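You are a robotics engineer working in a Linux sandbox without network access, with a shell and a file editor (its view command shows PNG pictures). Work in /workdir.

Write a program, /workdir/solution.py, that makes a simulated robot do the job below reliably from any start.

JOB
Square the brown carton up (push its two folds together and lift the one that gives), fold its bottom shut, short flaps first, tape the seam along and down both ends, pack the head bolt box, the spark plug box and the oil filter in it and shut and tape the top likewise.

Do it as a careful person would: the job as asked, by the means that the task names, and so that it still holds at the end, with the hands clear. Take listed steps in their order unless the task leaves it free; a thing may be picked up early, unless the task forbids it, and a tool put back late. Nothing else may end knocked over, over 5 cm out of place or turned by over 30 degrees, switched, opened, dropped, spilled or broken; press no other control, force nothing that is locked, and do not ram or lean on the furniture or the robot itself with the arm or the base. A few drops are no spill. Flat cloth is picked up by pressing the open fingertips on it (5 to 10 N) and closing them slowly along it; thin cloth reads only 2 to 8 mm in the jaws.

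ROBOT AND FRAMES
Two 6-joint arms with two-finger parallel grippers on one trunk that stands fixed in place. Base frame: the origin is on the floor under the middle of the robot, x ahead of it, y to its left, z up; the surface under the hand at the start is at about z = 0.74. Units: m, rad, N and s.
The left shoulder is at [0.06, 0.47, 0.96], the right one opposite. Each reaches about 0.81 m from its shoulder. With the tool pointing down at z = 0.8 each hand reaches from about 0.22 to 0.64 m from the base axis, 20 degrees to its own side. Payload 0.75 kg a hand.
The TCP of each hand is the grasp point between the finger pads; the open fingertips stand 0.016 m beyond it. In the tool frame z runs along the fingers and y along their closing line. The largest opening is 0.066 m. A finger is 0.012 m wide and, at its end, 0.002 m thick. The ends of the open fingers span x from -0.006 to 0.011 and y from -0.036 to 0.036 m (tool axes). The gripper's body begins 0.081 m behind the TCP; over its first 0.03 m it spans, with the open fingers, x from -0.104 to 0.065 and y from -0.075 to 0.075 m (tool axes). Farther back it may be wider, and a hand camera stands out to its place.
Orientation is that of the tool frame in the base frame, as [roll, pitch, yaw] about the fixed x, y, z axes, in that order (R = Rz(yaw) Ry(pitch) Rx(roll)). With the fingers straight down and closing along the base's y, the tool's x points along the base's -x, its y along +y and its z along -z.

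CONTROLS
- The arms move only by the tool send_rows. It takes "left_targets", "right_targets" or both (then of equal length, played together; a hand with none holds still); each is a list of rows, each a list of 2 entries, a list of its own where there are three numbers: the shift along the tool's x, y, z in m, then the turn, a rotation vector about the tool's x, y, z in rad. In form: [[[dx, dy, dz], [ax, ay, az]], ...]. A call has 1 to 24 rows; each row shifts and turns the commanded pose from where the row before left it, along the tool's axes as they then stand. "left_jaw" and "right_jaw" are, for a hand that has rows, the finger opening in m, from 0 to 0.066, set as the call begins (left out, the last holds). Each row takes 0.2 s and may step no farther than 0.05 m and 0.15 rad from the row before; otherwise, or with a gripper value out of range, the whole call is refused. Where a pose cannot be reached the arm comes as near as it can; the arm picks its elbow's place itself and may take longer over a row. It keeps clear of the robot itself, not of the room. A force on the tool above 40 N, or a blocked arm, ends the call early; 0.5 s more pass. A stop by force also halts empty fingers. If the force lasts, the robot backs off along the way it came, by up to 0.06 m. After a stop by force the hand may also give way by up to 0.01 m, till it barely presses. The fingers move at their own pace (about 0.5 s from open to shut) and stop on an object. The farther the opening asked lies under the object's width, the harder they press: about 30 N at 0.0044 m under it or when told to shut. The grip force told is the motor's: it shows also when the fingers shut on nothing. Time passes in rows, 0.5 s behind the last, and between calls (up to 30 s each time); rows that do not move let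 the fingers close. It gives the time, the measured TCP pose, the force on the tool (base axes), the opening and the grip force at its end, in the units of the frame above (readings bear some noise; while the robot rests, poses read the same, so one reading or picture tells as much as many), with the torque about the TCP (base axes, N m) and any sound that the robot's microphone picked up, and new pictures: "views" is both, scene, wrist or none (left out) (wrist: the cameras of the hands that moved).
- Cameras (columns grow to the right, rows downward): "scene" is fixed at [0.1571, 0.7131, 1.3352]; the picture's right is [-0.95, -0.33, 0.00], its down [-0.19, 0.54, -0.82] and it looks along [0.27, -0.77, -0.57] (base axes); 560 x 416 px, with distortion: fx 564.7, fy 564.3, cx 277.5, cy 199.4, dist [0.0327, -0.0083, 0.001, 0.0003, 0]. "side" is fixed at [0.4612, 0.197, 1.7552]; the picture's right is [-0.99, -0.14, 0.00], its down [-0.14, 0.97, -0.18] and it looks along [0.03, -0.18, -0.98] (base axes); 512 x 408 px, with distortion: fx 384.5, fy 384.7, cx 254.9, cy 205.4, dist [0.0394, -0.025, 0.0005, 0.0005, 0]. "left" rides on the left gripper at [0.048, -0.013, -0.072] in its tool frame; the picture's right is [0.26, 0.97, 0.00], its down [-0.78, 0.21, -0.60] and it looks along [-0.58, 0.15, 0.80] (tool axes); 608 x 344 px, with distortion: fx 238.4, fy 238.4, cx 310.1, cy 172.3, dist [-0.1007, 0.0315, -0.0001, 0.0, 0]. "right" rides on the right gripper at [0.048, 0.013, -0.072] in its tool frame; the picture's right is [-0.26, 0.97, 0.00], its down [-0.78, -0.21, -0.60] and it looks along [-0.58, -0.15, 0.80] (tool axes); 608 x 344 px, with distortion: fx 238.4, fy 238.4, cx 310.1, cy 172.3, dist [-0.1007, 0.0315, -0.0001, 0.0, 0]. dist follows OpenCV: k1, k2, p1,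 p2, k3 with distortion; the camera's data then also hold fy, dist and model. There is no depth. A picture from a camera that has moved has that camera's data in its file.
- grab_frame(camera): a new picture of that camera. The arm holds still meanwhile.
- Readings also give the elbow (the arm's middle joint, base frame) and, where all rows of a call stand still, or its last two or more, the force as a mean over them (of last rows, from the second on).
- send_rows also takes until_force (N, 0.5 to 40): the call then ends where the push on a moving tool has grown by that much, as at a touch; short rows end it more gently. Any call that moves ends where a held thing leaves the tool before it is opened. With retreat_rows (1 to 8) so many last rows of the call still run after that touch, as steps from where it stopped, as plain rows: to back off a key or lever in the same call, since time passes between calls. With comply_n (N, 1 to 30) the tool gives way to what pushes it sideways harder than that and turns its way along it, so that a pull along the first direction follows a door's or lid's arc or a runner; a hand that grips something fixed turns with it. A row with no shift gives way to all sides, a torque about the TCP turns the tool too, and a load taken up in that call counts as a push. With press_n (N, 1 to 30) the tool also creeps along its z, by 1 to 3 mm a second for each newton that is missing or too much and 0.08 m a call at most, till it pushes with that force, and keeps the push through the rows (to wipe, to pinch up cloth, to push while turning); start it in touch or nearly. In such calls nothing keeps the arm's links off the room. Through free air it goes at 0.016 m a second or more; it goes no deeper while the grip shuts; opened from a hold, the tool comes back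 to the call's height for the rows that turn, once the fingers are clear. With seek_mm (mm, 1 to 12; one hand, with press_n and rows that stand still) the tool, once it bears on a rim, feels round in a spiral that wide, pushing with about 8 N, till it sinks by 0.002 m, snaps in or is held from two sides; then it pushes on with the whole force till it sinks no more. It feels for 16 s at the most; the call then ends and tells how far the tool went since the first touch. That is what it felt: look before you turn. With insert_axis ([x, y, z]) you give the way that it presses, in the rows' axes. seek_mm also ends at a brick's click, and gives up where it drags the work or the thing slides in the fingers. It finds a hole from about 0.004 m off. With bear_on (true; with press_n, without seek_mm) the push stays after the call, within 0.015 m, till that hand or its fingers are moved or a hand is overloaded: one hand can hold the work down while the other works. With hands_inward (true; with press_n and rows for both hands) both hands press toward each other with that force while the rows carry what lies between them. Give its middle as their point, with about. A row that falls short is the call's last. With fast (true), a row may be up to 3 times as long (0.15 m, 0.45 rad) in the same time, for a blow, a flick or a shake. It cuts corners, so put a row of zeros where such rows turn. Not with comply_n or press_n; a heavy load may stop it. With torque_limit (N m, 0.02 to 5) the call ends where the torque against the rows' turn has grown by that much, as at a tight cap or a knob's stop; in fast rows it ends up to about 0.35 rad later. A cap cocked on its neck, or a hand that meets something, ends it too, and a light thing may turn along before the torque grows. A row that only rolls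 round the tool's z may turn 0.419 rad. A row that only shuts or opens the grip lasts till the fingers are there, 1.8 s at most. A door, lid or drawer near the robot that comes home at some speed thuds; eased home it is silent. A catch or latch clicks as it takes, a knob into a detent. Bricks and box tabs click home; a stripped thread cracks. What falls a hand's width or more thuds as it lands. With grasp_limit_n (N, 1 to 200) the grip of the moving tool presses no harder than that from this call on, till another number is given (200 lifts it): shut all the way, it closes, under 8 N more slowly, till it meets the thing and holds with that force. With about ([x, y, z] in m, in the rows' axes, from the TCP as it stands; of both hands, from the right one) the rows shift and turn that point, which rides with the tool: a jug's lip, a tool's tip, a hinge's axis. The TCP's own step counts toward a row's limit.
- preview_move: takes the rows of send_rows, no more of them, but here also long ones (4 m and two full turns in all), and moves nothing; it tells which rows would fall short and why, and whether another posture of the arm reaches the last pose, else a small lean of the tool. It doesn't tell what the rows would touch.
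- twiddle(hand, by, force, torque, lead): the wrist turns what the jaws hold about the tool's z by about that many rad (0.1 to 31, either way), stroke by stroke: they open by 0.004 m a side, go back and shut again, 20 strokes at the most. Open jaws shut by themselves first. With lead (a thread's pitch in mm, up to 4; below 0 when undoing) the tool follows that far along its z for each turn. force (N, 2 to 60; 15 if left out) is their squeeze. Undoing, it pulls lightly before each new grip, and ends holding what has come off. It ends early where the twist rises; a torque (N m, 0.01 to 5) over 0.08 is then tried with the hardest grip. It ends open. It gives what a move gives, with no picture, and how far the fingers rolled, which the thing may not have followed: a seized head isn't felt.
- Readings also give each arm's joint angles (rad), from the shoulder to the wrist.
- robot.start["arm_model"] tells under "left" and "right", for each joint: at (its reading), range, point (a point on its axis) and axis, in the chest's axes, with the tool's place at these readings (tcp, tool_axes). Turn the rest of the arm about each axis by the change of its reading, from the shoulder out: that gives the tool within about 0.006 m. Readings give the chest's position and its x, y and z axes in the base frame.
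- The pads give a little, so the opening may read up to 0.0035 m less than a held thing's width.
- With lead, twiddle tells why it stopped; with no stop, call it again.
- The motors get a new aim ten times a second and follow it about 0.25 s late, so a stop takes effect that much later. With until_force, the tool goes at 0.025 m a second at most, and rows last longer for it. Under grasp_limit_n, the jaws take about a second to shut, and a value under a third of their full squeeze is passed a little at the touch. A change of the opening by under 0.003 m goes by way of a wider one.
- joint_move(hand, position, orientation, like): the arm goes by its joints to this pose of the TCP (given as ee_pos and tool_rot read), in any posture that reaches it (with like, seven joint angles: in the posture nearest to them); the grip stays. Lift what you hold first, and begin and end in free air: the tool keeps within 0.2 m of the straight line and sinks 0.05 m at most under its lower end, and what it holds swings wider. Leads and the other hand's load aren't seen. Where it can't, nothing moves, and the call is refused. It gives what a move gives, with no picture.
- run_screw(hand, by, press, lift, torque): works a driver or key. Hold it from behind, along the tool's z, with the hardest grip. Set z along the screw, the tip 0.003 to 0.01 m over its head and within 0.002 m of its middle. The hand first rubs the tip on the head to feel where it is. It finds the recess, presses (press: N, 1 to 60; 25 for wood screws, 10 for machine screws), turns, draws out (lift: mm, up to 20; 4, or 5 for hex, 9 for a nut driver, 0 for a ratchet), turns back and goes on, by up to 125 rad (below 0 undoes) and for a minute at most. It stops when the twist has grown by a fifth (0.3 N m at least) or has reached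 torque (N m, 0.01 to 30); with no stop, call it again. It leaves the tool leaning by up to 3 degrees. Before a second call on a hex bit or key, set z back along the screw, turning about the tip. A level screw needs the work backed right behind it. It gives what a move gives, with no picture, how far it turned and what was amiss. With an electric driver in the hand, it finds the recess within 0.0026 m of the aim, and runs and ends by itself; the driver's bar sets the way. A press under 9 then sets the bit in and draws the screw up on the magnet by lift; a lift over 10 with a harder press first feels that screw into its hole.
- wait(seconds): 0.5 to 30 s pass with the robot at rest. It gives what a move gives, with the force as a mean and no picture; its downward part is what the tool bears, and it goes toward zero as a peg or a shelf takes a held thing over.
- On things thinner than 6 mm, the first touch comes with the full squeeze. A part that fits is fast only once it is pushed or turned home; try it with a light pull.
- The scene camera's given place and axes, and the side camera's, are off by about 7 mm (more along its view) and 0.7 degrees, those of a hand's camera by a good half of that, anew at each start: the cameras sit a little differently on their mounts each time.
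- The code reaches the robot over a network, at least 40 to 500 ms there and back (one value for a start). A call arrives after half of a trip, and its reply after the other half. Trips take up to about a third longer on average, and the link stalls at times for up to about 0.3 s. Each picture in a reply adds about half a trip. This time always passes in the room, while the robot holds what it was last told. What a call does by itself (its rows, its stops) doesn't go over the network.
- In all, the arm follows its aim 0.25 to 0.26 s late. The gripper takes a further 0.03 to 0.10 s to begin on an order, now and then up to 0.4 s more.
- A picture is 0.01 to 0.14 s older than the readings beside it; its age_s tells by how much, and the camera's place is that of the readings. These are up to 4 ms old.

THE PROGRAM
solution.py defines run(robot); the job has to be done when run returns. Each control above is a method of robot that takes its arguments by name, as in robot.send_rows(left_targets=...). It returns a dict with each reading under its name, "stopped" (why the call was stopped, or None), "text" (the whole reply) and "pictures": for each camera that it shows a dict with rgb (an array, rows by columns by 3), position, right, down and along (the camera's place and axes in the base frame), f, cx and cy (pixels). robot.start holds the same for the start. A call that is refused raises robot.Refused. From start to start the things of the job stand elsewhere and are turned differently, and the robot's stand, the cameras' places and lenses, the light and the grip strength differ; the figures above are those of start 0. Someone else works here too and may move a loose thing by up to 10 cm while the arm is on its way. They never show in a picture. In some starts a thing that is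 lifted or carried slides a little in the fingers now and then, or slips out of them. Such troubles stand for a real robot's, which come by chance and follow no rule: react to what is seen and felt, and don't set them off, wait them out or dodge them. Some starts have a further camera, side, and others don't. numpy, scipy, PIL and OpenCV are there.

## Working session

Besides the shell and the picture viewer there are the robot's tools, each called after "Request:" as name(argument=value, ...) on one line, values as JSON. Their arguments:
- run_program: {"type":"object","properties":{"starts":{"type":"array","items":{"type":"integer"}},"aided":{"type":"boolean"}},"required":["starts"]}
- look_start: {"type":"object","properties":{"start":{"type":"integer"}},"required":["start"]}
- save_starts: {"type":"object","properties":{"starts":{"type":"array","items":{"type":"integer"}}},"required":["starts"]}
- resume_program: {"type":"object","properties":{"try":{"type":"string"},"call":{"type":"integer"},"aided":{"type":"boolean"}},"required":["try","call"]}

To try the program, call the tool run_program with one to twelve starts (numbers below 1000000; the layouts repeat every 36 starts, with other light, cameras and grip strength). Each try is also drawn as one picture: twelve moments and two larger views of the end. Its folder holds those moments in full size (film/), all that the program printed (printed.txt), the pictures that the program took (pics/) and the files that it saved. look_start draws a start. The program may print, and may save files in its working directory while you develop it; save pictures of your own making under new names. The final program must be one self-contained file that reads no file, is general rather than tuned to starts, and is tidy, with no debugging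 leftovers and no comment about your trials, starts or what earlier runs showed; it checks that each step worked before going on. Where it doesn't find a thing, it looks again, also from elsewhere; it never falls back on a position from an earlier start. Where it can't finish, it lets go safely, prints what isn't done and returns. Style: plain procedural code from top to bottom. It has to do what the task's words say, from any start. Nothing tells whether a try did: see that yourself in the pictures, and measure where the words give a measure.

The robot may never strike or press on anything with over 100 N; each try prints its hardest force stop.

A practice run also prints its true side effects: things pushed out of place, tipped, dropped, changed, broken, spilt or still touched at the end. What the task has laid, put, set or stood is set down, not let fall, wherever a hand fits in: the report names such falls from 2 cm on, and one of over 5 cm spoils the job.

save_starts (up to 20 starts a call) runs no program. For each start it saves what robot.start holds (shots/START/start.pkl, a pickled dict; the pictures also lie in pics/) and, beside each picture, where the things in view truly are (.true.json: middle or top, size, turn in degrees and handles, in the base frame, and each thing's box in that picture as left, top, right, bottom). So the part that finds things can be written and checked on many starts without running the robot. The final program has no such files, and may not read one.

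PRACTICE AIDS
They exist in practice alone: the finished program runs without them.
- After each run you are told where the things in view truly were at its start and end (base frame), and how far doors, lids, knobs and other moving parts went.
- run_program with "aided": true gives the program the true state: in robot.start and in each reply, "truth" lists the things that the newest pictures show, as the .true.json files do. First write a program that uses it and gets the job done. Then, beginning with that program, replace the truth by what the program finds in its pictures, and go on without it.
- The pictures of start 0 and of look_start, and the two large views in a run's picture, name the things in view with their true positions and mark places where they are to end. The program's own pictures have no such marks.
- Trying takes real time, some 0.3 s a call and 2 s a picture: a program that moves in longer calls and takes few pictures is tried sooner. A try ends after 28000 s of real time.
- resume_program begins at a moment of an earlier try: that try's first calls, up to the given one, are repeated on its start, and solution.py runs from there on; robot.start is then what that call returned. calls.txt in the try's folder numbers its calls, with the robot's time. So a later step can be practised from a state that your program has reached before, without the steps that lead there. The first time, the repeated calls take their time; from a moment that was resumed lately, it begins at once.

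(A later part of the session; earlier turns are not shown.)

```bash
cd /workdir && cat src/d_things.py src/f_carton.py dev/hooks.py dev/r1.py
```

```text
# ---------------------------------------------------------------- the things
#
# The carton's frame lies in the middle of its four walls: x runs along the seam, z toward the flaps that are uppermost.
# Its flaps are listed as those at -x, +x, -y and +y; their angles are 0 in line with the wall and 90 when shut.

LONG, SHORT, WALL, FLAP, CARD = 0.22, 0.15, 0.101, 0.0756, 0.004
END_WALL = LONG / 2 + CARD
SHORT_HINGE = vec(-0.112, 0, 0.047)
LONG_HINGE = vec(0, -0.077, 0.0505)
LID = 0.0525
UPRIGHT, SHUT = np.zeros(4), np.full(4, 90.0)

# A part's frame lies in the middle of its foot, with x along its length.
GOODS = {'head bolt box': ('green', vec(0.138, 0.04, 0.03)),
         'spark plug box': ('yellow', vec(0.09, 0.048, 0.026)),
         'oil filter': ('blue', vec(0.054, 0.054, 0.054))}
BOARD = vec(0.16, 0.27, 0.008)

# The gun's frame, as it lies: x from the handle to the head, z up from its side plate.
GUN_HEIGHT = 0.029
GRIP = vec(-0.10, -0.017, 0)
ROLL = vec(0.036, 0.01, 0)
ROLLER = vec(0.1415, -0.05, 0)
ROLLER_RADIUS = 0.0125

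# What is known so far: the things' places, and which steps are done.
JOB = {'done': []}


def carton_boxes(T, square=90, upper=UPRIGHT, lower=UPRIGHT):
    """The walls and flaps as boxes. `square` is the angle between the walls at the corner at -x, -y."""
    slant = vec(cos(square), sin(square), 0) * SHORT / 2
    walls = (shift(-LONG / 2, 0, 0) @ turn('z', square + 180), shift(LONG / 2, 0, 0) @ turn('z', square),
             shift(-slant), shift(slant) @ turn('z', 180))
    boxes = []
    for k, wall in enumerate(walls):
        length, hinge = (SHORT, SHORT_HINGE[2]) if k < 2 else (LONG, LONG_HINGE[2])
        middle = T @ wall @ shift(0, -CARD / 2, 0)
        boxes.append((middle, vec(length / 2, CARD / 2, hinge)))
        for way, angle in ((1, upper[k]), (-1, lower[k])):
            flap = middle @ shift(0, 0, way * hinge) @ turn('x', -way * angle) @ shift(0, 0, way * FLAP / 2)
            boxes.append((flap, vec(length / 2 - 0.0035, CARD / 2, FLAP / 2)))
    return boxes


def carton_shape(*state):
    return [('brown', block(T, half)[[0, 1, 5, 4, 3, 2, 6, 7]]) for T, half in carton_boxes(*state)]


def on_its_side(x, y, yaw, square):
    """The carton's frame when it lies on the long wall whose middle is at x, y, with its bottom flaps at -y."""
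    return lying(x, y, yaw) @ shift(SHORT / 2 * cos(square), 0, CARD + SHORT / 2 * sin(square)) @ turn('x', 90)


def tube_shape(figures):
    return carton_shape(on_its_side(*figures), figures[3])


def standing(x, y, yaw, lower):
    """The carton's frame when it stands on its lower flaps, whether they are open or shut."""
    return lying(x, y, yaw, TABLE + LID + (FLAP - CARD / 2) * cos(lower[2]))


def place_of(T):
    return vec(T[0, 3], T[1, 3], heading(axis(T, 0)))


def good_shape(name, T):
    """The can, or the printed top of a box."""
    paint, (length, width, height) = GOODS[name]
    if paint == 'blue':
        return [(paint, drum(T, (0.0255, 0.0255), (0, height - 0.005))), (paint, drum(T, (0.0255, 0.016), (height - 0.005, height - 0.001)))]
    return [(paint, block(T @ shift(0, 0.16 * width, height), vec(length / 2, 0.34 * width, 0))),
            ('white', block(T @ shift(0, -0.34 * width, height), vec(length / 2, 0.16 * width, 0)))]


def gun_shape(T):
    return [('red', drum(T @ shift(ROLL), (0.0367, 0.0367), (0.026, 0.026))),
            ('red', block(T @ shift(-0.0875, -0.017, 0.001), vec(0.0635, 0.009, 0.014)))]


def note_carton(T, square, upper, lower):
    JOB.update(carton=T, square=square, upper=np.array(upper, float), lower=np.array(lower, float))
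    OBSTACLES['carton'] = carton_boxes(T, square, upper, lower)


def note_tube(figures):
    JOB['tube'] = np.array(figures, float)
    note_carton(on_its_side(*figures), figures[3], UPRIGHT, UPRIGHT)


def note_thing(name, T):
    JOB[name] = T
    if name == 'tape gun':
        OBSTACLES[name] = [(T @ shift(-0.09, -0.017, -0.007), vec(0.064, 0.012, 0.022)), (T @ shift(0.065, 0, 0), vec(0.089, 0.0625, 0.029))]
    else:
        OBSTACLES[name] = [(T @ shift(0, 0, GOODS[name][1][2] / 2), GOODS[name][1] / 2)]


def rim_points(boxes):
    """Points along the edges of the thin boxes of a carton."""
    ring = np.array([(x, 0, z) for x in np.linspace(-1, 1, 7) for z in (-1, 0, 1) if abs(x) == 1 or z])
    return np.vstack([apply(T, ring * half) for T, half in boxes])


def clearance(points, moving):
    """How far points are from the things on the table, apart from those that are `moving`."""
    boxes = [box for name in OBSTACLES if name not in moving + ('table',) for box in OBSTACLES[name]]
    return distance(points, boxes).min()


# ---------------------------------------------------------------- squaring the carton up

def opening_stages(tube, share):
    """The angles through which the lying carton opens, and its lower wall's frame as the left hand slides it along."""
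    angles = np.linspace(tube[3], 85, 13)
    return angles, lying(*tube[:3]) @ shift(share * SHORT * (cos(tube[3]) - cos(angles)), 0, 0)


def squeeze(angles):
    """How far each hand is sent past its fold. Only a flat carton needs much force."""
    return np.interp(angles, (2, 9, 16, 35), (0.009, 0.012, 0.011, 0.001))


def left_fold_way(tube, share, slant, dip, spin):
    """The shut fingers lie on the table like a chisel and push the left fold."""
    angles, frames = opening_stages(tube, share)
    past = np.r_[-0.02, -0.012, -0.008, squeeze(angles)] - 0.002 - 0.006 * abs(sin(slant))
    heights = np.r_[0.07, 0.02, 0.002, np.interp(angles, (16, 35), (0, 0.004))]
    dips = np.interp(np.r_[0, 0, 0, angles], (45, 85), (dip, min(dip, 45)))
    return fingertip(frames[[0, 0, 0, *range(13)]] @ shift(past - LONG / 2, 0, heights) @ pointing(slant, dips, spin))


def upper_fold(angles):
    return np.stack([LONG / 2 + SHORT * cos(angles), 0 * angles, CARD + SHORT * sin(angles)], -1)


def right_fold_way(tube, share, spin):
    """The outer of the open fingers lifts the right fold; then the inner one bears on the top and bends it over."""
    angles, frames = opening_stages(tube, share)
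    stages = np.r_[[angles[0]] * 3, angles]
    past = np.r_[-0.018, -0.014, -0.01, squeeze(angles)]
    drop = 0.012 * sin(stages) - np.r_[0.07, 0.02, np.zeros(14)] - 0.0007
    outer = -np.sign(spin)
    lift = fingertip(frames[[0, 0, 0, *range(13)]] @ shift(upper_fold(stages)) @ shift(-past, 0, -drop) @ pointing(180, 70, spin), outer, WIDE)
    over = np.arange(85, 151, 5)
    dips = np.minimum(78 + (over - 85) / 3, 88)
    bend = fingertip(frames[-1] @ shift(upper_fold(over) + vec(-0.0625, 0, 0.001)) @ pointing(180, dips, spin), -outer, WIDE)
    return np.concatenate([lift, bend])


def plan_opening(tube):
    """Plans for opening the carton where it lies, and their mark, which also covers standing it up."""
    top = (-np.inf, None)
    for share in (0.7, 0.45, 0.9, 0.2):
        right = best('right', lambda spin: right_fold_way(tube, share, spin), [(0, 90), (0, -90)], WIDE, ('table',), ('carton',))
        frame = opening_stages(tube, share)[1][-1]
        opened = [*place_of(frame), 80]
        swept = np.vstack([rim_points(carton_boxes(on_its_side(*place_of(frame), angle), angle)) for angle in (85, 135)])
        mark = min(right['mark'], clearance(swept, ('carton',)) / 0.015)
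        if mark > top[0]:
            options = [(abs(slant) / 300 + (64 - dip) / 100, slant, dip, spin) for slant in (0, 15, 30, -15) for dip in (64, 54, 42) for spin in (90, -90)]
            left = best('left', lambda *choice: left_fold_way(tube, share, *choice), options, 0, ('table',), ('carton',))
            mark = min(mark, left['mark'])
            if mark > top[0]:
                mark = min(mark, worst(plan_standing(opened)[0]))
                top = max(top, (mark, {'left': left, 'right': right}, opened), key=lambda option: option[0])
        if top[0] > 0.7:
            break
    return top


def drag_way(places, azimuth, dip):
    """The open fingertips bear on the middle of the flat carton and take it along."""
    frames = lying(*places[[0, 0, *range(len(places)), -1]].T)
    heights = np.r_[0.12, 0.03, np.full(len(places), -0.008), 0.06]
    return fingertip(frames @ shift(SHORT / 2, 0, heights) @ pointing(azimuth, dip))


def drag_clear(mark):
    """Slides the flat carton to the nearest place with room and reach to open it, if there is a better one."""
    here = JOB['tube'][:3]
    outline_points = rim_points(carton_boxes(on_its_side(0, 0, 0, 2), 2))
    tightest = min(clearance(apply(lying(*here, 0), outline_points), ('carton',)), 0.01) - 0.002
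    places = np.array(list(product(np.arange(JOB['near edge'] + 0.045, 0.48, 0.02), np.arange(-0.26, 0.03, 0.02), range(-102, -60, 8))))
    costs = (4 * np.linalg.norm(places[:, :2] - vec(0.38, -0.07), axis=1) + np.linalg.norm(places[:, :2] - here[:2], axis=1)
             + np.abs(places[:, 2] + 86) / 150 + 4 * np.maximum(JOB['near edge'] + 0.09 - places[:, 0], 0))
    top, chosen, tried = mark + 0.1, None, 0
    for place in places[np.argsort(costs)]:
        if top > 0.7 - tried / 200 or tried > 80:
            break
        path = np.linspace(here, place, 6)
        swept = apply(lying(*path.T, 0), outline_points)
        if clearance(swept[-1], ('carton',)) > 0.012 and clearance(swept, ('carton',)) > tightest:
            mark, tried = plan_opening([*place, 2])[0], tried + 1
            if mark > top:
                top, chosen = mark, path
    dbg('drag', here, top, chosen if chosen is None else chosen[-1])
    if chosen is None:
        return False
    options = [((90 - dip) / 100, azimuth, dip) for azimuth in (90, -90, 180) for dip in (90, 75)]
    plans = {'right': best('right', lambda *choice: drag_way(chosen, *choice), options, WIDE, ('table',), ('carton',))}
    approach(plans)
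    glide(part_of(plans, 1, 2))
    check_carton('right')
    press(part_of(plans, 2, -1), 0.008)
    press(part_of(plans, -1))
    note_tube([*chosen[-1], 2])
    return True


def open_carton(plans, opened):
    """Pushes the folds together, lifts the right one, and bends the walls past square so that they stay open."""
    approach(plans)
    glide(part_of(plans, 1, 2), 0.02)
    check_carton(*HANDS)
    glide(part_of(plans, 2, 3), 0.01)
    settle(*HANDS)
    press(part_of(plans, 3, 4), 0.003)
    along = axis(JOB['carton'], 0)
    dbg('squeezed', lag('left') @ along, -lag('right') @ along)
    press(part_of(plans, 4, 7), 0.006)
    dbg_truth('popped')
    if (lag('left') - lag('right')) @ along > 0.028:
        press({hand: plans[hand]['way'][5:1:-1] for hand in HANDS})
        raise RuntimeError('neither fold gave')
    press(part_of(plans, 7, 16), 0.012)
    note_tube([*opened[:3], 85])
    bend = plans['right']['way'][16:]
    press({'right': bend[:1]}, 0.005)
    if not feel({'right': -EZ}, 0.024):
        raise RuntimeError('the carton has not opened')
    lowered = shift(origin(aim('right')) - origin(bend[0]))
    glide({'left': [aim('left', -0.03 * along), aim('left', 0.16 * EZ - 0.1 * along)]})
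    press({'right': lowered @ bend[1:]}, 0.015)
    dbg_truth('bent')
    wait(20)
    press({'right': lowered @ bend[-2:1:-1]}, 0.015)
    press({'right': [aim('right', 0.04 * EZ)]})
    note_tube(opened)


def square_up():
    find_tube() if JOB.get('touched') else None
    for _ in range(3):
        if JOB['tube'][3] > 65:
            return
        mark, plans, opened = plan_opening(JOB['tube'])
        dbg('opening', JOB['tube'], mark)
        JOB['touched'] = True
        if mark > 0.5 or not drag_clear(mark):
            open_carton(plans, opened)
        withdraw(*HANDS)
        find_tube()
    if JOB['tube'][3] <= 65:
        raise RuntimeError('the carton has not stayed open')


# ---------------------------------------------------------------- carrying the carton between the hands

def end_wall_way(hand, poses, facing, tilts, spin):
    """The open fingertips press on an end wall while the carton goes through its poses.

    They lie across the wall, turned by `facing`, and the hand leans by `tilts` about the line between them.
    """
    order = [0, 0, 0, *range(len(poses)), -1, -1]
    tilts = np.broadcast_to(tilts, len(poses))[order]
    gaps = np.r_[0.035, 0.022, 0.006, np.full(len(poses), -0.009), 0.02, 0.035] + 0.006 * np.abs(sin(tilts))
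    raised = shift(0, 0, np.r_[0.07, np.zeros(len(poses) + 3), 0.05])
    return fingertip(raised @ poses[order] @ turn('x', facing) @ turn('z', 90 - 90 * SIDE[hand]) @ shift(-END_WALL - gaps, 0, 0) @ pointing(0, tilts, spin))


def plan_carry(poses, facing, tilt_options):
    plans = {}
    for hand in HANDS:
        options = [(cost + spin / 1800, tilts, spin) for cost, tilts in tilt_options for spin in (0, 180)]
        plans[hand] = best(hand, lambda *choice: end_wall_way(hand, poses, facing, *choice), options, WIDE, (), ('carton',))
    return plans


def carry(plans):
    approach(plans)
    glide(part_of(plans, 1, 2), 0.02)
    check_carton(*HANDS)
    glide(part_of(plans, 2, 3), 0.01)
    press(part_of(plans, 3, 4), 0.004)
    across = unit(origin(aim('right')) - origin(aim('left')))
    dbg('gripped', lag('left') @ across, -lag('right') @ across)
    if (lag('left') - lag('right')) @ across < 0.007:
        raise RuntimeError('the carton is not between the hands')
    press(part_of(plans, 4, -3), 0.02)
    dbg_truth('carried')
    press(part_of(plans, -3, -2), 0.008)
    press(part_of(plans, -2, -1), 0.005)
    glide(part_of(plans, -1))


def plan_standing(tube):
    """Plans for rolling the opened carton onto its top flaps, and the pose that it ends in."""
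    start = on_its_side(*tube[:3], 90) @ shift(SHORT / 2 * cos(tube[3]), 0, 0)
    x, y, yaw = place_of(start)
    end = standing(max(x, JOB['near edge'] + 0.06), y, yaw, UPRIGHT)
    rolls = np.arange(90, -1, -15)
    rolling = lying(np.linspace(x, end[0, 3], 7), y, yaw, TABLE + 0.165) @ turn('x', rolls)
    poses = np.concatenate([[start], rolling, [shift(0, 0, 0.012) @ end, shift(0, 0, -0.001) @ end]]) @ shift(0, 0.021, 0)
    rolled = np.r_[0, np.linspace(0, 1, 7), 1, 1]
    tilt_options = [(abs(first - 30) / 300 + abs(last - 22) / 300, first + (last - first) * rolled) for first in (20, 35, 48) for last in (10, 22, 35)]
    return plan_carry(poses, -45, tilt_options), end


def stand_up():
    plans, end = plan_standing(JOB['tube'])
    carry(plans)
    note_carton(end, 85, UPRIGHT, UPRIGHT)


import pickle, base64, time, traceback, sys
DEV = {'log': None, 'n': 0, 'truth': {}, 't0': time.time()}
def _f(v):
    if isinstance(v, np.ndarray):
        if v.shape == (4, 4): return 'T(%s|%s)' % (np.round(origin(v), 3), np.round(Rotation.from_matrix(v[:3, :3]).as_euler('xyz', degrees=True)).astype(int))
        return np.array2string(v, precision=3, suppress_small=True, max_line_width=300)
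    if isinstance(v, (float, np.floating)): return '%.4g' % v
    if isinstance(v, (tuple, list)): return '(' + ' '.join(_f(x) for x in v) + ')'
    if isinstance(v, dict): return '{' + ' '.join('%s:%s' % (k, _f(x)) for k, x in v.items()) + '}'
    return str(v)
def dbg(*a):
    if DEV['log'] is None: DEV['log'] = open('log.txt', 'w') if 'OFFLINE' not in globals() else sys.stdout
    print(*[_f(x) for x in a], file=DEV['log'], flush=True)
def dbg_reply(paths):
    r = ROBOT['reply']
    extra = [l.split(' (the readings')[0] for l in r['text'].split('\n') if l and not l.startswith(('left_', 'right_', 'clock', 'chest', 'right joints', 'left joints', 'stops so'))]
    s = '  .%d t%.0f' % (DEV['n'], r['clock'])
    for h in paths:
        m = where(h); a = forward(h, ARM[h]['q'])[0]
        s += ' %s %s e%s r%s F%s g%.1f' % (h[0], np.round(origin(m), 3), np.round((origin(m) - origin(a)) * 1000).astype(int), np.round(np.degrees(rotation_vector(m @ inverse(a)))).astype(int), np.round(r[h + '_ft_force']).astype(int), r[h + '_finger_gap'] * 1000)
    dbg(s, *extra)
class Counter:
    def __init__(s, r): s._r = r
    def __getattr__(s, k):
        v = getattr(s._r, k)
        if k in ('start', 'Refused'): return v
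        def f(*a, **kw):
            DEV['n'] += 1; r = v(*a, **kw)
            DEV['fresh'] = {t['name']: t for t in r.get('truth') or []} or DEV.get('fresh', {})
            DEV['truth'].update(DEV['fresh'])
            return r
        return f
STATE = ('ARM', 'OBSTACLES', 'CAMERA', 'JOB')
def dbg_mark(name):
    st = {k: globals()[k] for k in STATE if k in globals()}
    st.update(n=DEV['n'], name=name, truth=DEV['truth'], reply={k: v for k, v in ROBOT['reply'].items() if k not in ('pictures', 'truth')})
    pickle.dump(st, open('mark_%s.pkl' % name, 'wb')); dbg('MARK', name, DEV['n'], 'real %.0f s' % (time.time() - DEV['t0']), 'cpu %.0f' % time.process_time())
def dbg_begin(robot):
    DEV['truth'].update({t['name']: t for t in robot.start.get('truth') or []})
    start_arms(Counter(robot))
    if not RESUME: return None
    st = pickle.loads(base64.b64decode(RESUME)); DEV['n'] = st['n']; DEV['truth'].update(st['truth']); ROBOT['reply'] = st['reply']
    for k in STATE:
        if k in st: globals()[k].clear(); globals()[k].update(st[k])
    return st['name']
def dbg_truth(tag='', cam='side'):
    """an extra picture, only for the truth"""
    try: r = ROBOT['robot'].grab_frame(camera=cam)
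    except Exception: r = ROBOT['robot'].grab_frame(camera='scene')
    dbg_state(tag)
def dbg_state(tag=''):
    T = DEV.get('fresh', {}); c = T.get('brown carton', {})
    dbg('##', tag, c.get('centre'), c.get('yaw'), c.get('tilt'), ' '.join('%s=%d' % (''.join(w[0] for w in n[13:].replace(' flap', '').replace('bottom', 'B').replace('top', 'T').split()), t['now']) for n, t in sorted(T.items()) if 'now' in t))
def dbg_view(view): DEV.setdefault('views', []).append(dict({k: v for k, v in view.items() if k != 'colours'}, n=DEV['n'], truth=DEV.get('fresh')))
def dbg_draw(shape, view, T, edge, k=2):
    im = cv2.resize(view['rgb'], None, fx=k, fy=k, interpolation=cv2.INTER_CUBIC)
    for _, c in shape:
        n = len(c) // 2
        for i, j in [(a + o, (a + 1) % n + o) for o in (0, n) for a in range(n)] + ([(a, a + n) for a in range(n)] if n == 4 else []):
            P = np.linspace(c[i], c[j], 8)
            if (((P - origin(T)) @ axis(T, 2)) > 0.02).all():
                cv2.polylines(im, [np.clip((distort(view, flatten(T, P)) + 0.5) * k * 16 - 8, -1e5, 1e5).astype(np.int32)], False, (0, 255, 255), 1, cv2.LINE_AA, 4)
    if edge is not None:
        for p, e in zip(edge[3], misses(shape, [view], [T], [edge])[0]): cv2.circle(im, tuple(((p + 0.5) * k).astype(int).tolist()), 2, (0, 0, 255) if abs(e) < 2 else (255, 0, 0), -1)
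    return im
def dbg_fit(shape, views, eyes, edges): DEV['fit'] = (shape, views, eyes, edges)
def dbg_ims(k=2):
    shape, views, eyes, edges = DEV['fit']
    return [dbg_draw(shape, *a, k) for a in zip(views, eyes, edges)]
def dbg_gauge():
    return DEV.get('gauge', np.eye(4))
def dbg_save(tag):
    if 'OFFLINE' in globals(): return
    DEV['k'] = DEV.get('k', 0) + 1
    ims = dbg_ims(1); h = max(i.shape[0] for i in ims)
    cv2.imwrite('fit_%03d_%s.jpg' % (DEV['n'], tag.replace(' ', '')), np.hstack([np.pad(i, ((0, h - i.shape[0]), (0, 0), (0, 0))) for i in ims[-3:]])[:, :, ::-1])
def dbg_thing(name, place, doubt, share):
    t = DEV['truth'].get(name if name != 'tape gun' else 'red tape gun')
    dbg('THING', name, place, 'doubt', doubt * vec(1000, 1000, 1), 'share', share, 'true', t and (t['centre'], t['yaw'], t.get('tilt'))); dbg_save(name)
def dbg_carton(figures, doubt, share, n):
    dbg('CARTON', figures, 'doubt', np.round(doubt * np.r_[1000, 1000, np.ones(len(doubt) - 2)], 1), 'share', share, 'fits', n); dbg_state(); dbg_save('carton')
def dbg_check(d, share):
    dbg('CHECK', d * vec(1000, 1000, 1), 'share', share); dbg_save('check')
def stages(robot, steps):
    at = dbg_begin(robot); names = [n for n, _ in steps]
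    try:
        for n, f in steps[names.index(at) + 1 if at else 0:]:
            f(); dbg_mark(n)
    except Exception:
        dbg(traceback.format_exc()); print(traceback.format_exc()[-300:])
    pickle.dump(DEV.get('views', [])[-40:], open('views.pkl', 'wb'))
def run(robot): stages(robot,[('survey',survey),('square',square_up),('stand',stand_up),('seen',lambda:(withdraw(*HANDS),find_standing()))])
```

```bash
cd /workdir && cat src/e_looking.py src/c_vision.py
```

```text
# ---------------------------------------------------------------- finding the things

AREA = {'left': vec(0.47, 0.17, 0), 'right': vec(0.47, -0.47, 0)}


def viewpoints(hand, target, span):
    """Joint angles at which a hand's camera sees a target from above, clear of its fingers."""
    R = pointing(*np.array(list(product(range(-150, 181, 30), (85, 68, 52, 38), range(0, 360, 45)))).T)
    sight, lens = np.moveaxis(apply(R, [(-0.40, 0.11 * SIDE[hand], 0.91), (0.048, -0.013 * SIDE[hand], -0.072)]), 1, 0)
    T = (shift(target - span * sight - lens) @ R)[sight[:, 2] < -0.6]
    q, margin = [np.concatenate(both) for both in zip(joints(hand, T, 1), joints(hand, T, -1))]
    q = q[margin > 0.15]
    q = q[room(hand, q, WIDE, moving=(OTHER[hand],) * (not ARM[OTHER[hand]]['busy'])) > 0.04]
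    return q if len(q) > 12 or span > 0.7 else viewpoints(hand, target, span + 0.05)


def look(hand, target, span, earlier=(), steep=0.5):
    """Takes a picture of a target from a handy place, unlike those of the earlier views and with nothing in between."""
    q = viewpoints(hand, target, span)
    lens = apply(forward(hand, q)[0], [(0.048, 0, -0.072)])[:, 0]
    sight = unit(target - lens)
    line = lens[:, None] + (target - lens)[:, None] * np.linspace(0, 0.85, 8)[:, None]
    cost = np.abs(q - ARM[hand]['q']).max(1) + 1.5 * (q[:, 4] * bend_of(hand) < 0) + 8 * steep * (1 + sight[:, 2])
    cost += 40 * np.maximum(0.08 - distance_to_arm(line, OTHER[hand]).min(1), 0)
    cost += 3 * (room(hand, q, WIDE) < 0.04)
    if 'carton' in JOB and distance(target, [(JOB['carton'], vec(LONG, SHORT, 0.25) / 2)]) > 0.01:
        cost += 100 * np.maximum(0.04 - distance(line, OBSTACLES['carton']).min(1), 0)
    for view in earlier:
        cost += 15 * np.maximum(sight @ unit(target - origin(eye(view))) - 0.75, 0)
    for k in np.argsort(cost)[:4]:
        try:
            travel(hand, q[k])
            break
        except RuntimeError as trouble:
            print('Taking another viewpoint:', trouble)
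    return take(hand)


def tour(hand, target):
    """Six pictures of a target, in postures as unlike as can be."""
    q = viewpoints(hand, target, 0.35)
    q = q[room(hand, q, WIDE) > 0.045]
    traits = np.column_stack([2 * q[:, :3], 0.6 * forward(hand, q)[0][:, :3, :3].reshape(-1, 9), 0.5 * np.sign(q[:, 4])])
    chosen = [np.abs(q - ARM[hand]['q']).sum(1).argmin()]
    while len(chosen) < 6:
        chosen.append(np.linalg.norm(traits[:, None] - traits[chosen], axis=-1).min(1).argmax())
    views = []
    while chosen:
        k = chosen.pop(np.abs(q[chosen] - ARM[hand]['q']).max(1).argmin())
        try:
            travel(hand, q[k])
        except RuntimeError as trouble:
            print('Leaving out a viewpoint:', trouble)
        views.append(take(hand))
    return views


def calibrate(views, place):
    """Fits the flat carton's place, the arms' joint offsets and the cameras' mounts to the views.

    Takes them into use, and says so, if the pictures agree with them.
    """
    names = HANDS + ('scene',)
    arm = [0.02, 0.02, 0.02, 0.04, 0.04, 0.06] + [0.004] * 3 + [0.007] * 3
    spread = [0.03, 0.03, 5] + arm + arm + [0.001] * 6 + [0.007, 0.007] + [0.012] * 4

    def errors(figures):
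        return dict(zip(names, figures[3:].reshape(3, 2, 6)))

    figures, _, share = fit(lambda figures: tube_shape([*figures[:3], 2]), views, np.r_[place, np.zeros(36)], spread, (30, 20, 12, 6, 3, 3),
                            lambda figures: [eye(view, *errors(figures)[view['name']]) for view in views])
    dbg('calibrated', figures[:3], share, figures[3:] * 1000)
    if share < 0.85:
        return False
    for name, (offset, correction) in errors(figures).items():
        CAMERA[name]['correction'] = correction
        if name in HANDS:
            ARM[name]['offset'] = offset
            take_bearings(name)
            ARM[name]['aim'] = where(name)
    note_tube([*figures[:3], 2])
    return True


def survey():
    """Finds the flat carton, calibrates on it, and finds the parts and the tape gun."""
    OBSTACLES['unknown things'] = [(shift(0.45, 0, TABLE), vec(0.3, 0.8, 0.07))]
    middle = vec(0.43, -0.15, TABLE)
    views = []
    for _ in range(4):
        for hand in HANDS:
            park(hand)
        scene = take('scene')
        for hand in HANDS:
            views.append(look(hand, middle, 0.45, views))
            park(hand)
        place = search(tube_shape((0, 0, 0, 2)), [scene] + views[-2:], vec(0.43, -0.12, -90), (0.2, 0.24), np.arange(-63, 64, 9), 0.02)
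        taken = [scene]
        for hand in HANDS:
            taken += tour(hand, origin(on_its_side(*place, 2)))
            park(hand)
        if calibrate(taken, place):
            break
    else:
        raise RuntimeError('the flat carton was not found')
    overview = [scene, look('left', AREA['left'] + TABLE * EZ, 0.42, steep=1)]
    for name in GOODS:
        overview = find_thing(name, 'left', overview)
    bolts, can = origin(JOB['head bolt box']), origin(JOB['oil filter'])
    board = lying(*((bolts + can) / 2)[:2], heading(can - bolts) + 90)
    OBSTACLES['board'] = [(board, BOARD * vec(0.5, 0.53, 1))]
    find_thing('tape gun', 'right', [scene, look('right', AREA['right'] + TABLE * EZ, 0.4, steep=1)])
    del OBSTACLES['unknown things']
    JOB['near edge'] = min(block(T, half)[:, 0].min() for name in ('carton', 'board') for T, half in OBSTACLES[name])


def resting(name, x, y, yaw):
    """The frame of a part or of the gun when it lies at a place."""
    if name == 'tape gun':
        return lying(x, y, yaw, TABLE + GUN_HEIGHT)
    under = OBSTACLES.get('board', OBSTACLES['table']) + [(JOB['carton'], vec(LONG, SHORT, 0.3) / 2)]
    return lying(x, y, yaw, TABLE + BOARD[2] * (distance(vec(x, y, TABLE), under) < 0.005))


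def thing_shape(name, T):
    return gun_shape(T) if name == 'tape gun' else good_shape(name, T)


def spot_thing(name, views, guess, reach):
    """Where a part or the gun best matches the views, and whether the newest of them show it surely."""
    yaws = np.zeros(1) if name == 'oil filter' else np.arange(-180, 180, 15)
    place = search(thing_shape(name, at(resting(name, *guess)[2, 3] * EZ, np.eye(4))), views, guess, reach, yaws, 0.012)
    height = resting(name, *place)[2, 3]
    place, doubt, share = fit(lambda place: thing_shape(name, lying(*place, height)), [view for view in views if view['name'] in HANDS][-2:],
                              place, (0.01, 0.01, 8), (8, 5, 3))
    dbg_thing(name, place, doubt, share)
    return place, share > 0.6 and doubt[:2].max() < 0.0012 and (name == 'oil filter' or doubt[2] < 1.5)


def find_thing(name, hand, views=()):
    """Finds a part or the gun in the views at hand, or else by looking closer and all round. Gives the views."""
    views = list(views)
    known = name in JOB
    guess = place = place_of(JOB[name]) if known else AREA[hand]
    for corner in ((0, 0), (0, 0), (0, 0), (-1, -1), (0, 0), (1, 1), (0, 0), (-1, 1), (0, 0), (1, -1), (0, 0)):
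        if views:
            place, sure = spot_thing(name, views[-3:], guess, 0.12 if known and len(views) < 3 else 0.28)
            if sure:
                note_thing(name, resting(name, *place))
                return views
        if any(corner):
            views.append(look(hand, vec(*(guess[:2] + 0.1 * vec(*corner)), TABLE), 0.42))
        else:
            views.append(look(hand, vec(*place[:2], TABLE + 0.03), 0.27, [view for view in views[-2:] if view['name'] == hand]))
    raise RuntimeError('the %s was not found' % name)


def find_carton(shape_of, guesses, spread):
    """The figures, beginning with x, y and yaw, of the carton's shape, starting from the likeliest of some guesses."""
    views = []
    target = origin(JOB['carton']) + 0.02 * EZ
    for _ in range(4):
        for hand in HANDS:
            if not ARM[hand]['busy']:
                views.append(look(hand, target, 0.33, views[-3:], steep=0.15))
        latest = views[-2:] + [take('scene')]
        results = [fit(shape_of, latest, guesses[0], spread, (16, 8, 4, 3))]
        for guess in guesses:
            if max(share for _, _, share in results) < 0.85:
                place = search(shape_of(np.r_[0, 0, 0, guess[3:]]), latest, np.array(guess[:3]), 0.14, np.arange(-50, 51, 10), 0.02)
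                results.append(fit(shape_of, latest, np.r_[place, guess[3:]], spread, (16, 8, 4, 3)))
        figures, doubt, share = max(results, key=lambda result: result[2])
        dbg_carton(figures, doubt, share, len(results))
        if share > 0.7 and doubt[:2].max() < 0.002:
            return figures
        target[:2] = figures[:2]
    raise RuntimeError('the carton was not found as it should be')


def find_tube():
    x, y, yaw, square = JOB['tube']
    guesses = [(x, y, yaw, angle) for angle in (square, 2, 30, 55, 80)]
    note_tube(find_carton(tube_shape, guesses, (0.02, 0.02, 6, 15)))


def find_standing():
    lower = JOB['lower']

    def state(figures):
        return standing(*figures[:3], lower), figures[3], figures[4:], lower

    guess = np.r_[place_of(JOB['carton']), JOB['square'], JOB['upper']]
    note_carton(*state(find_carton(lambda figures: carton_shape(*state(figures)), [guess], [0.02, 0.02, 6, 5] + [12] * 4)))


def check_carton(*cameras):
    """Takes a last look from where the hands are, and objects if the carton has been moved."""
    views = [take(name) for name in cameras + ('scene',)]
    known = place_of(JOB['carton'])
    about_origin = inverse(lying(*known, 0)) @ JOB['carton']

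    def shape_of(place):
        return carton_shape(lying(*place, 0) @ about_origin, JOB['square'], JOB['upper'], JOB['lower'])

    place, _, share = fit(shape_of, views, known, (0.01, 0.01, 4), (14, 6, 4))
    if share < 0.5:
        place = search(shape_of((0, 0, 0)), views, known, 0.12, np.arange(-30, 31, 10), 0.02)
        place, _, share = fit(shape_of, views, place, (0.02, 0.02, 6), (16, 8, 4))
    dbg_check(place - known, share)
    if share > 0.5 and (np.linalg.norm(place[:2] - known[:2]) > 0.007 or abs(place[2] - known[2]) > 4):
        note_carton(lying(*place, 0) @ about_origin, JOB['square'], JOB['upper'], JOB['lower'])
        raise RuntimeError('the carton has been moved')


# ---------------------------------------------------------------- seeing
#
# A shape is a list of parts (colour, corners): prisms whose corners are two equal rings, one after the other.
# It is found by sliding it over the colour in the pictures and then fitting its outline to their edges.

CAMERA = {}


def take(name):
    """A new picture with its camera's data."""
    reply = ROBOT['reply']
    picture = ROBOT['robot'].grab_frame(camera=name)['pictures'][name]
    given = shift(picture['position'])
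    given[:3, :3] = Rotation.from_matrix(np.column_stack([picture['right'], picture['down'], picture['along']])).as_matrix()
    camera = CAMERA.setdefault(name, {'correction': np.zeros(6), 'tints': []})
    view = {'name': name, 'rgb': picture['rgb'], 'mount': given, 'colours': {},
            'focus': vec(picture['f'], picture.get('fy', picture['f'])), 'centre': vec(picture['cx'], picture['cy']),
            'dist': np.array(picture.get('dist', np.zeros(5)), float)}
    if name in HANDS:
        view.update(q=motor_joints(name, reply), mount=inverse(read_pose(name, reply)) @ given)
    pixels = picture['rgb'][::3, ::3].reshape(-1, 3) + 8.0
    tint = np.log(pixels / pixels[:, 1:2])
    pale = (pixels.min(1) > 110) & (pixels.max(1) < 261) & (np.abs(tint[:, 0] - 0.03) < 0.09) & (np.abs(tint[:, 2] + 0.1) < 0.13)
    if len(camera['tints']) < 7 and pale.sum() > 200:
        camera['tints'].append(np.median(tint[pale & (pixels[:, 1] >= np.median(pixels[pale, 1]))], axis=0))
    dbg_view(view)
    return view


def eye(view, offset=None, correction=None):
    """The pose of a view's camera, by the calibration in use or the one given."""
    name = view['name']
    correction = CAMERA[name]['correction'] if correction is None else correction
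    T = view['mount'] @ twist(correction[:3], correction[3:])
    return forward(name, view['q'] + (ARM[name]['offset'] if offset is None else offset))[0] @ T if name in HANDS else T


def flatten(T, points):
    """Points as directions from a camera at T."""
    local = (points - origin(T)) @ T[:3, :3]
    return local[..., :2] / np.maximum(local[..., 2:], 0.01)


def distort(view, xy):
    k1, k2, p1, p2, k3 = view['dist']
    x, y = xy[..., 0], xy[..., 1]
    r2 = np.minimum(x * x + y * y, 4.0)
    bent = xy * (1 + r2 * (k1 + r2 * (k2 + r2 * k3)))[..., None]
    bent += np.stack([2 * p1 * x * y + p2 * (r2 + 2 * x * x), p1 * (r2 + 2 * y * y) + 2 * p2 * x * y], -1)
    return bent * view['focus'] + view['centre']


def colour(view, name):
    """How much each pixel has of a colour, from 0 to about 1. 'robot' is what is dark and grey."""
    if name not in view['colours']:
        tints = CAMERA[view['name']]['tints'] or [vec(0.03, 0, -0.1)]
        rgb = (cv2.GaussianBlur(view['rgb'].astype(np.float32), (0, 0), 0.7) + 8) / np.exp(np.median(tints, axis=0)).astype(np.float32)
        r, g, b = np.moveaxis(rgb / np.percentile(rgb[::4, ::4, 1], 92), -1, 0)
        rg, gb = np.log(r / g), np.log(g / b)
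        recipes = {
            'robot': lambda: (g < 0.5) & (np.abs(rg) + np.abs(gb) < 0.2 + 0.02 / g),
            'brown': lambda: np.minimum(rg / 0.15, gb / 0.21) * np.clip(g / 0.1 - 1, 0, 1),
            'tape': lambda: np.minimum((rg - 0.19) / 0.12, (gb - 0.27) / 0.15),
            'orange': lambda: (rg + gb - 0.5) / 0.4 * np.clip(rg / 0.15, 0, 1),
            'red': lambda: (rg - 1.2 * gb - 0.05) / 0.5,
            'yellow': lambda: (g - b) / 0.55 * np.clip((gb - 0.3) / 0.2, 0, 1) * np.clip((0.5 - rg) / 0.15, 0, 1),
            'green': lambda: (g - r - 0.03) / 0.3 * np.clip((gb + 0.08) / 0.1, 0, 1),
            'blue': lambda: np.minimum((-rg - gb - 0.4) / 0.5, (-gb - 0.2) / 0.2),
            'white': lambda: np.minimum(np.minimum(r, g), b) / 1.2}
        view['colours'][name] = np.clip(recipes[name](), 0, 1).astype(np.float32)
    return view['colours'][name]


def sample(view, name, pixels, outside=0.0):
    return map_coordinates(colour(view, name), np.moveaxis(pixels[..., ::-1], -1, 0), order=1, cval=outside)


def seen_as(view, name, points):
    """How much of a colour shows at points, and whether they can be seen."""
    pixels = distort(view, flatten(eye(view), points))
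    return sample(view, name, pixels), 1 - sample(view, 'robot', pixels, 1.0)


def block(T, half):
    return apply(T, np.array([[x, y, z] for z in (-1, 1) for x, y in ((-1, -1), (1, -1), (1, 1), (-1, 1))]) * half)


def drum(T, radii, heights):
    around = np.arange(0, 360, 18)
    return apply(T, np.vstack([np.column_stack([r * cos(around), r * sin(around), np.full(len(around), z)]) for r, z in zip(radii, heights)]))


def probes(shape):
    """Points (colour, places, weight) inside a shape's parts and round those that are flat."""
    found = []
    for name in dict.fromkeys(name for name, _ in shape):
        inner, outer = [], []
        for corners in [corners for other, corners in shape if other == name]:
            rings = corners.reshape(2, -1, 3)
            flat = np.linalg.norm(rings[0, 0] - rings[1, 0]) < 1e-4
            if len(corners) == 8:
                rings = np.concatenate([rings + (np.roll(rings, -1, 1) - rings) * part for part in (0, 1 / 3, 2 / 3)], 1)
            rim = rings.reshape(-1, 3) if np.linalg.norm(rings[0, 0] - rings[1, 0]) > 0.01 else rings.mean(0)
            middle = corners.mean(0)
            inner += [middle + (rim - middle) * 0.87, middle + (rim[::2] - middle) * 0.45]
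            if flat and name != 'white':
                outer.append(middle + (rim - middle) * 1.25)
        found.append((name, np.vstack(inner), 0.3 if name == 'white' else 1.0))
        if outer:
            found.append((name, np.vstack(outer), -0.7))
    return found


def match(points, poses, views):
    """How well the probe points agree with the pictures at each of a stack of poses."""
    total = np.zeros(len(poses))
    for name, places, weight in points:
        for view in views:
            value, visible = seen_as(view, name, apply(poses, places))
            total += weight * (value * visible + 0.3 * (1 - visible) * (weight > 0)).mean(-1) / len(views)
    return total


def search(shape, views, guess, reach, yaws, step):
    """The place and turn on the table (x, y, yaw) near a guess at which a shape, given about the origin, matches best."""
    points = probes(shape)
    x, y = np.meshgrid(*[np.arange(-r, r + step / 2, step) + g for g, r in zip(guess, np.broadcast_to(reach, 2))])
    places = np.column_stack([x.ravel(), y.ravel()])
    if len(places) > 150:
        name, inside, _ = points[0]
        hub = [(name, inside.mean(0) + (inside[::4] - inside.mean(0)) * 0.3, 1)]
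        likely = np.max([match(hub, lying(*places.T, guess[2] + yaw, 0), views) for yaw in yaws[::max(1, len(yaws) // 6)]], axis=0)
        places = places[np.argsort(-likely + np.linalg.norm(places - guess[:2], axis=1) * 0.05)[:150 + len(places) // 20]]
    tries = np.array([(x, y, guess[2] + yaw) for x, y in places for yaw in yaws])
    spacing = vec(step, step, np.ptp(yaws) / max(len(yaws) - 1, 1))
    for keep in (12, 6, 3, 1):
        marks = match(points, lying(*tries.T, 0), views) - 0.1 * np.linalg.norm(tries[:, :2] - guess[:2], axis=1)
        leaders = tries[np.argsort(-marks)[:keep]]
        spacing = spacing / 2
        tries = (leaders[:, None] + np.array(list(product((-1, 0, 1), repeat=3))) * spacing).reshape(-1, 3)
    return leaders[0]


def outline(shape, view, T, reach):
    """Where the pictured edges lie near the outline of a shape.

    Gives the corner numbers and share along them of the outline's points that have an edge, the edges' pixels,
    and how many points could have had one.
    """
    flat = flatten(T, np.vstack([corners for _, corners in shape]))
    height, width = view['rgb'].shape[:2]
    pad = 150
    plain = flat * view['focus'] + view['centre'] + pad
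    starts = np.cumsum([0] + [len(corners) for _, corners in shape])
    found, expected = [np.zeros((0, 5))], 0
    for name in dict.fromkeys(name for name, _ in shape):
        canvas = np.zeros((2 * (height + 2 * pad), 2 * (width + 2 * pad)), np.uint8)
        sides = []
        for (other, _), first, last in zip(shape, starts, starts[1:]):
            if other == name:
                hull = first + cv2.convexHull(plain[first:last].astype(np.float32), returnPoints=False)[:, 0]
                cv2.fillConvexPoly(canvas, np.clip(plain[hull] * 32, -4e5, 4e5).astype(np.int32), 1, shift=4)
                for i, j in zip(hull, np.roll(hull, -1)):
                    length = np.linalg.norm(plain[j] - plain[i])
                    count = min(int(length / 5 + 0.6), 60)
                    sides += [(i, j, (k + 0.5) / count) for k in range(count)]
        if not sides:
            continue
        sides = np.array(sides)
        i, j, share = sides[:, 0].astype(int), sides[:, 1].astype(int), sides[:, 2:]
        corners = np.vstack([corners for _, corners in shape])
        here, ahead = [flatten(T, corners[i] + (corners[j] - corners[i]) * (share + more)) for more in (0, 0.01)]
        outward = unit(ahead - here + 1e-12)[:, ::-1] * vec(1, -1)
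        beside = (here * view['focus'] + view['centre'] + pad)[:, None] + outward[:, None] * vec(1.2, 4)[:, None]
        rim = map_coordinates(canvas, 2 * np.moveaxis(beside[..., ::-1], -1, 0), order=0, cval=1).max(1) == 0
        steps = np.arange(-reach - 4, reach + 4.1, 0.5)
        lines = distort(view, here[rim, None] + outward[rim, None] * steps[:, None] / view['focus'])
        values = sample(view, name, lines)
        hidden = sample(view, 'robot', lines, 1.0) > 0.5
        drop = (values[:, 2:-14] + values[:, 4:-12] + values[:, 6:-10] - values[:, 10:-6] - values[:, 12:-4] - values[:, 14:-2]) / 3
        k = np.argmax(drop * (1 - 0.4 * np.abs(steps[8:-8]) / reach), axis=1)
        rows = np.arange(len(k))[:, None]
        window = k[:, None] + np.arange(2, 16)
        fall = np.maximum(-np.diff(values[rows, window], axis=1), 0) ** 2 + 1e-9
        along = (fall * (steps[window[:, 1:]] - 0.25)).sum(1) / fall.sum(1)
        good = (drop[rows[:, 0], k] > (0.12 if name == 'white' else 0.2)) & ~hidden[rows, window[:, [0, 1, -2, -1]]].any(1)
        expected += (good | ~hidden[:, len(steps) // 2 - 8:len(steps) // 2 + 9].any(1)).sum()
        found.append(np.column_stack([sides[rim], distort(view, here[rim] + outward[rim] * along[:, None] / view['focus'])])[good])
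    found = np.vstack(found)
    return found[:, 0].astype(int), found[:, 1].astype(int), found[:, 2:3], found[:, 3:], expected


def misses(shape, views, eyes, edges):
    """By how many pixels the edges found miss the shape's outline, view by view."""
    corners = np.vstack([corners for _, corners in shape])
    errors = []
    for view, T, (i, j, share, pixels, _) in zip(views, eyes, edges):
        here, ahead = [distort(view, flatten(T, corners[i] + (corners[j] - corners[i]) * (share + more))) for more in (0, 0.01)]
        along, off = unit(ahead - here + 1e-9), pixels - here
        errors.append(off[:, 0] * along[:, 1] - off[:, 1] * along[:, 0])
    return errors


def fit(shape_of, views, guess, spread, reaches=(10, 6, 3, 3), eyes_of=None, start=None):
    """The figures near a guess whose shape fits the pictures best.

    Also gives their standard errors and the share of the visible outline that was met.
    """
    guess, spread = np.array(guess, float), np.array(spread, float)
    fixed = [eye(view) for view in views]
    eyes_of = eyes_of or (lambda figures: fixed)
    z = np.zeros(len(guess)) if start is None else (start - guess) / spread
    for reach in reaches:
        figures = guess + spread * z
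        shape = shape_of(figures)
        edges = [outline(shape, view, T, reach) for view, T in zip(views, eyes_of(figures))]
        scale = max(reach / 4, 0.8)

        def residuals(z):
            error = np.concatenate(misses(shape_of(guess + spread * z), views, eyes_of(guess + spread * z), edges))
            return np.r_[np.sign(error) * np.sqrt(np.log1p((error / scale) ** 2)) * 0.7, z]

        solved = least_squares(residuals, z, max_nfev=8, ftol=1e-3)
        z = solved.x
    figures = guess + spread * z
    met = (np.abs(np.concatenate(misses(shape_of(figures), views, eyes_of(figures), edges))) < 2).sum()
    doubt = spread * np.sqrt(np.diag(np.linalg.inv(solved.jac.T @ solved.jac)))
    dbg_fit(shape_of(figures), views, eyes_of(figures), edges)
    return figures, doubt, met / max(sum(edge[-1] for edge in edges), 25)
```

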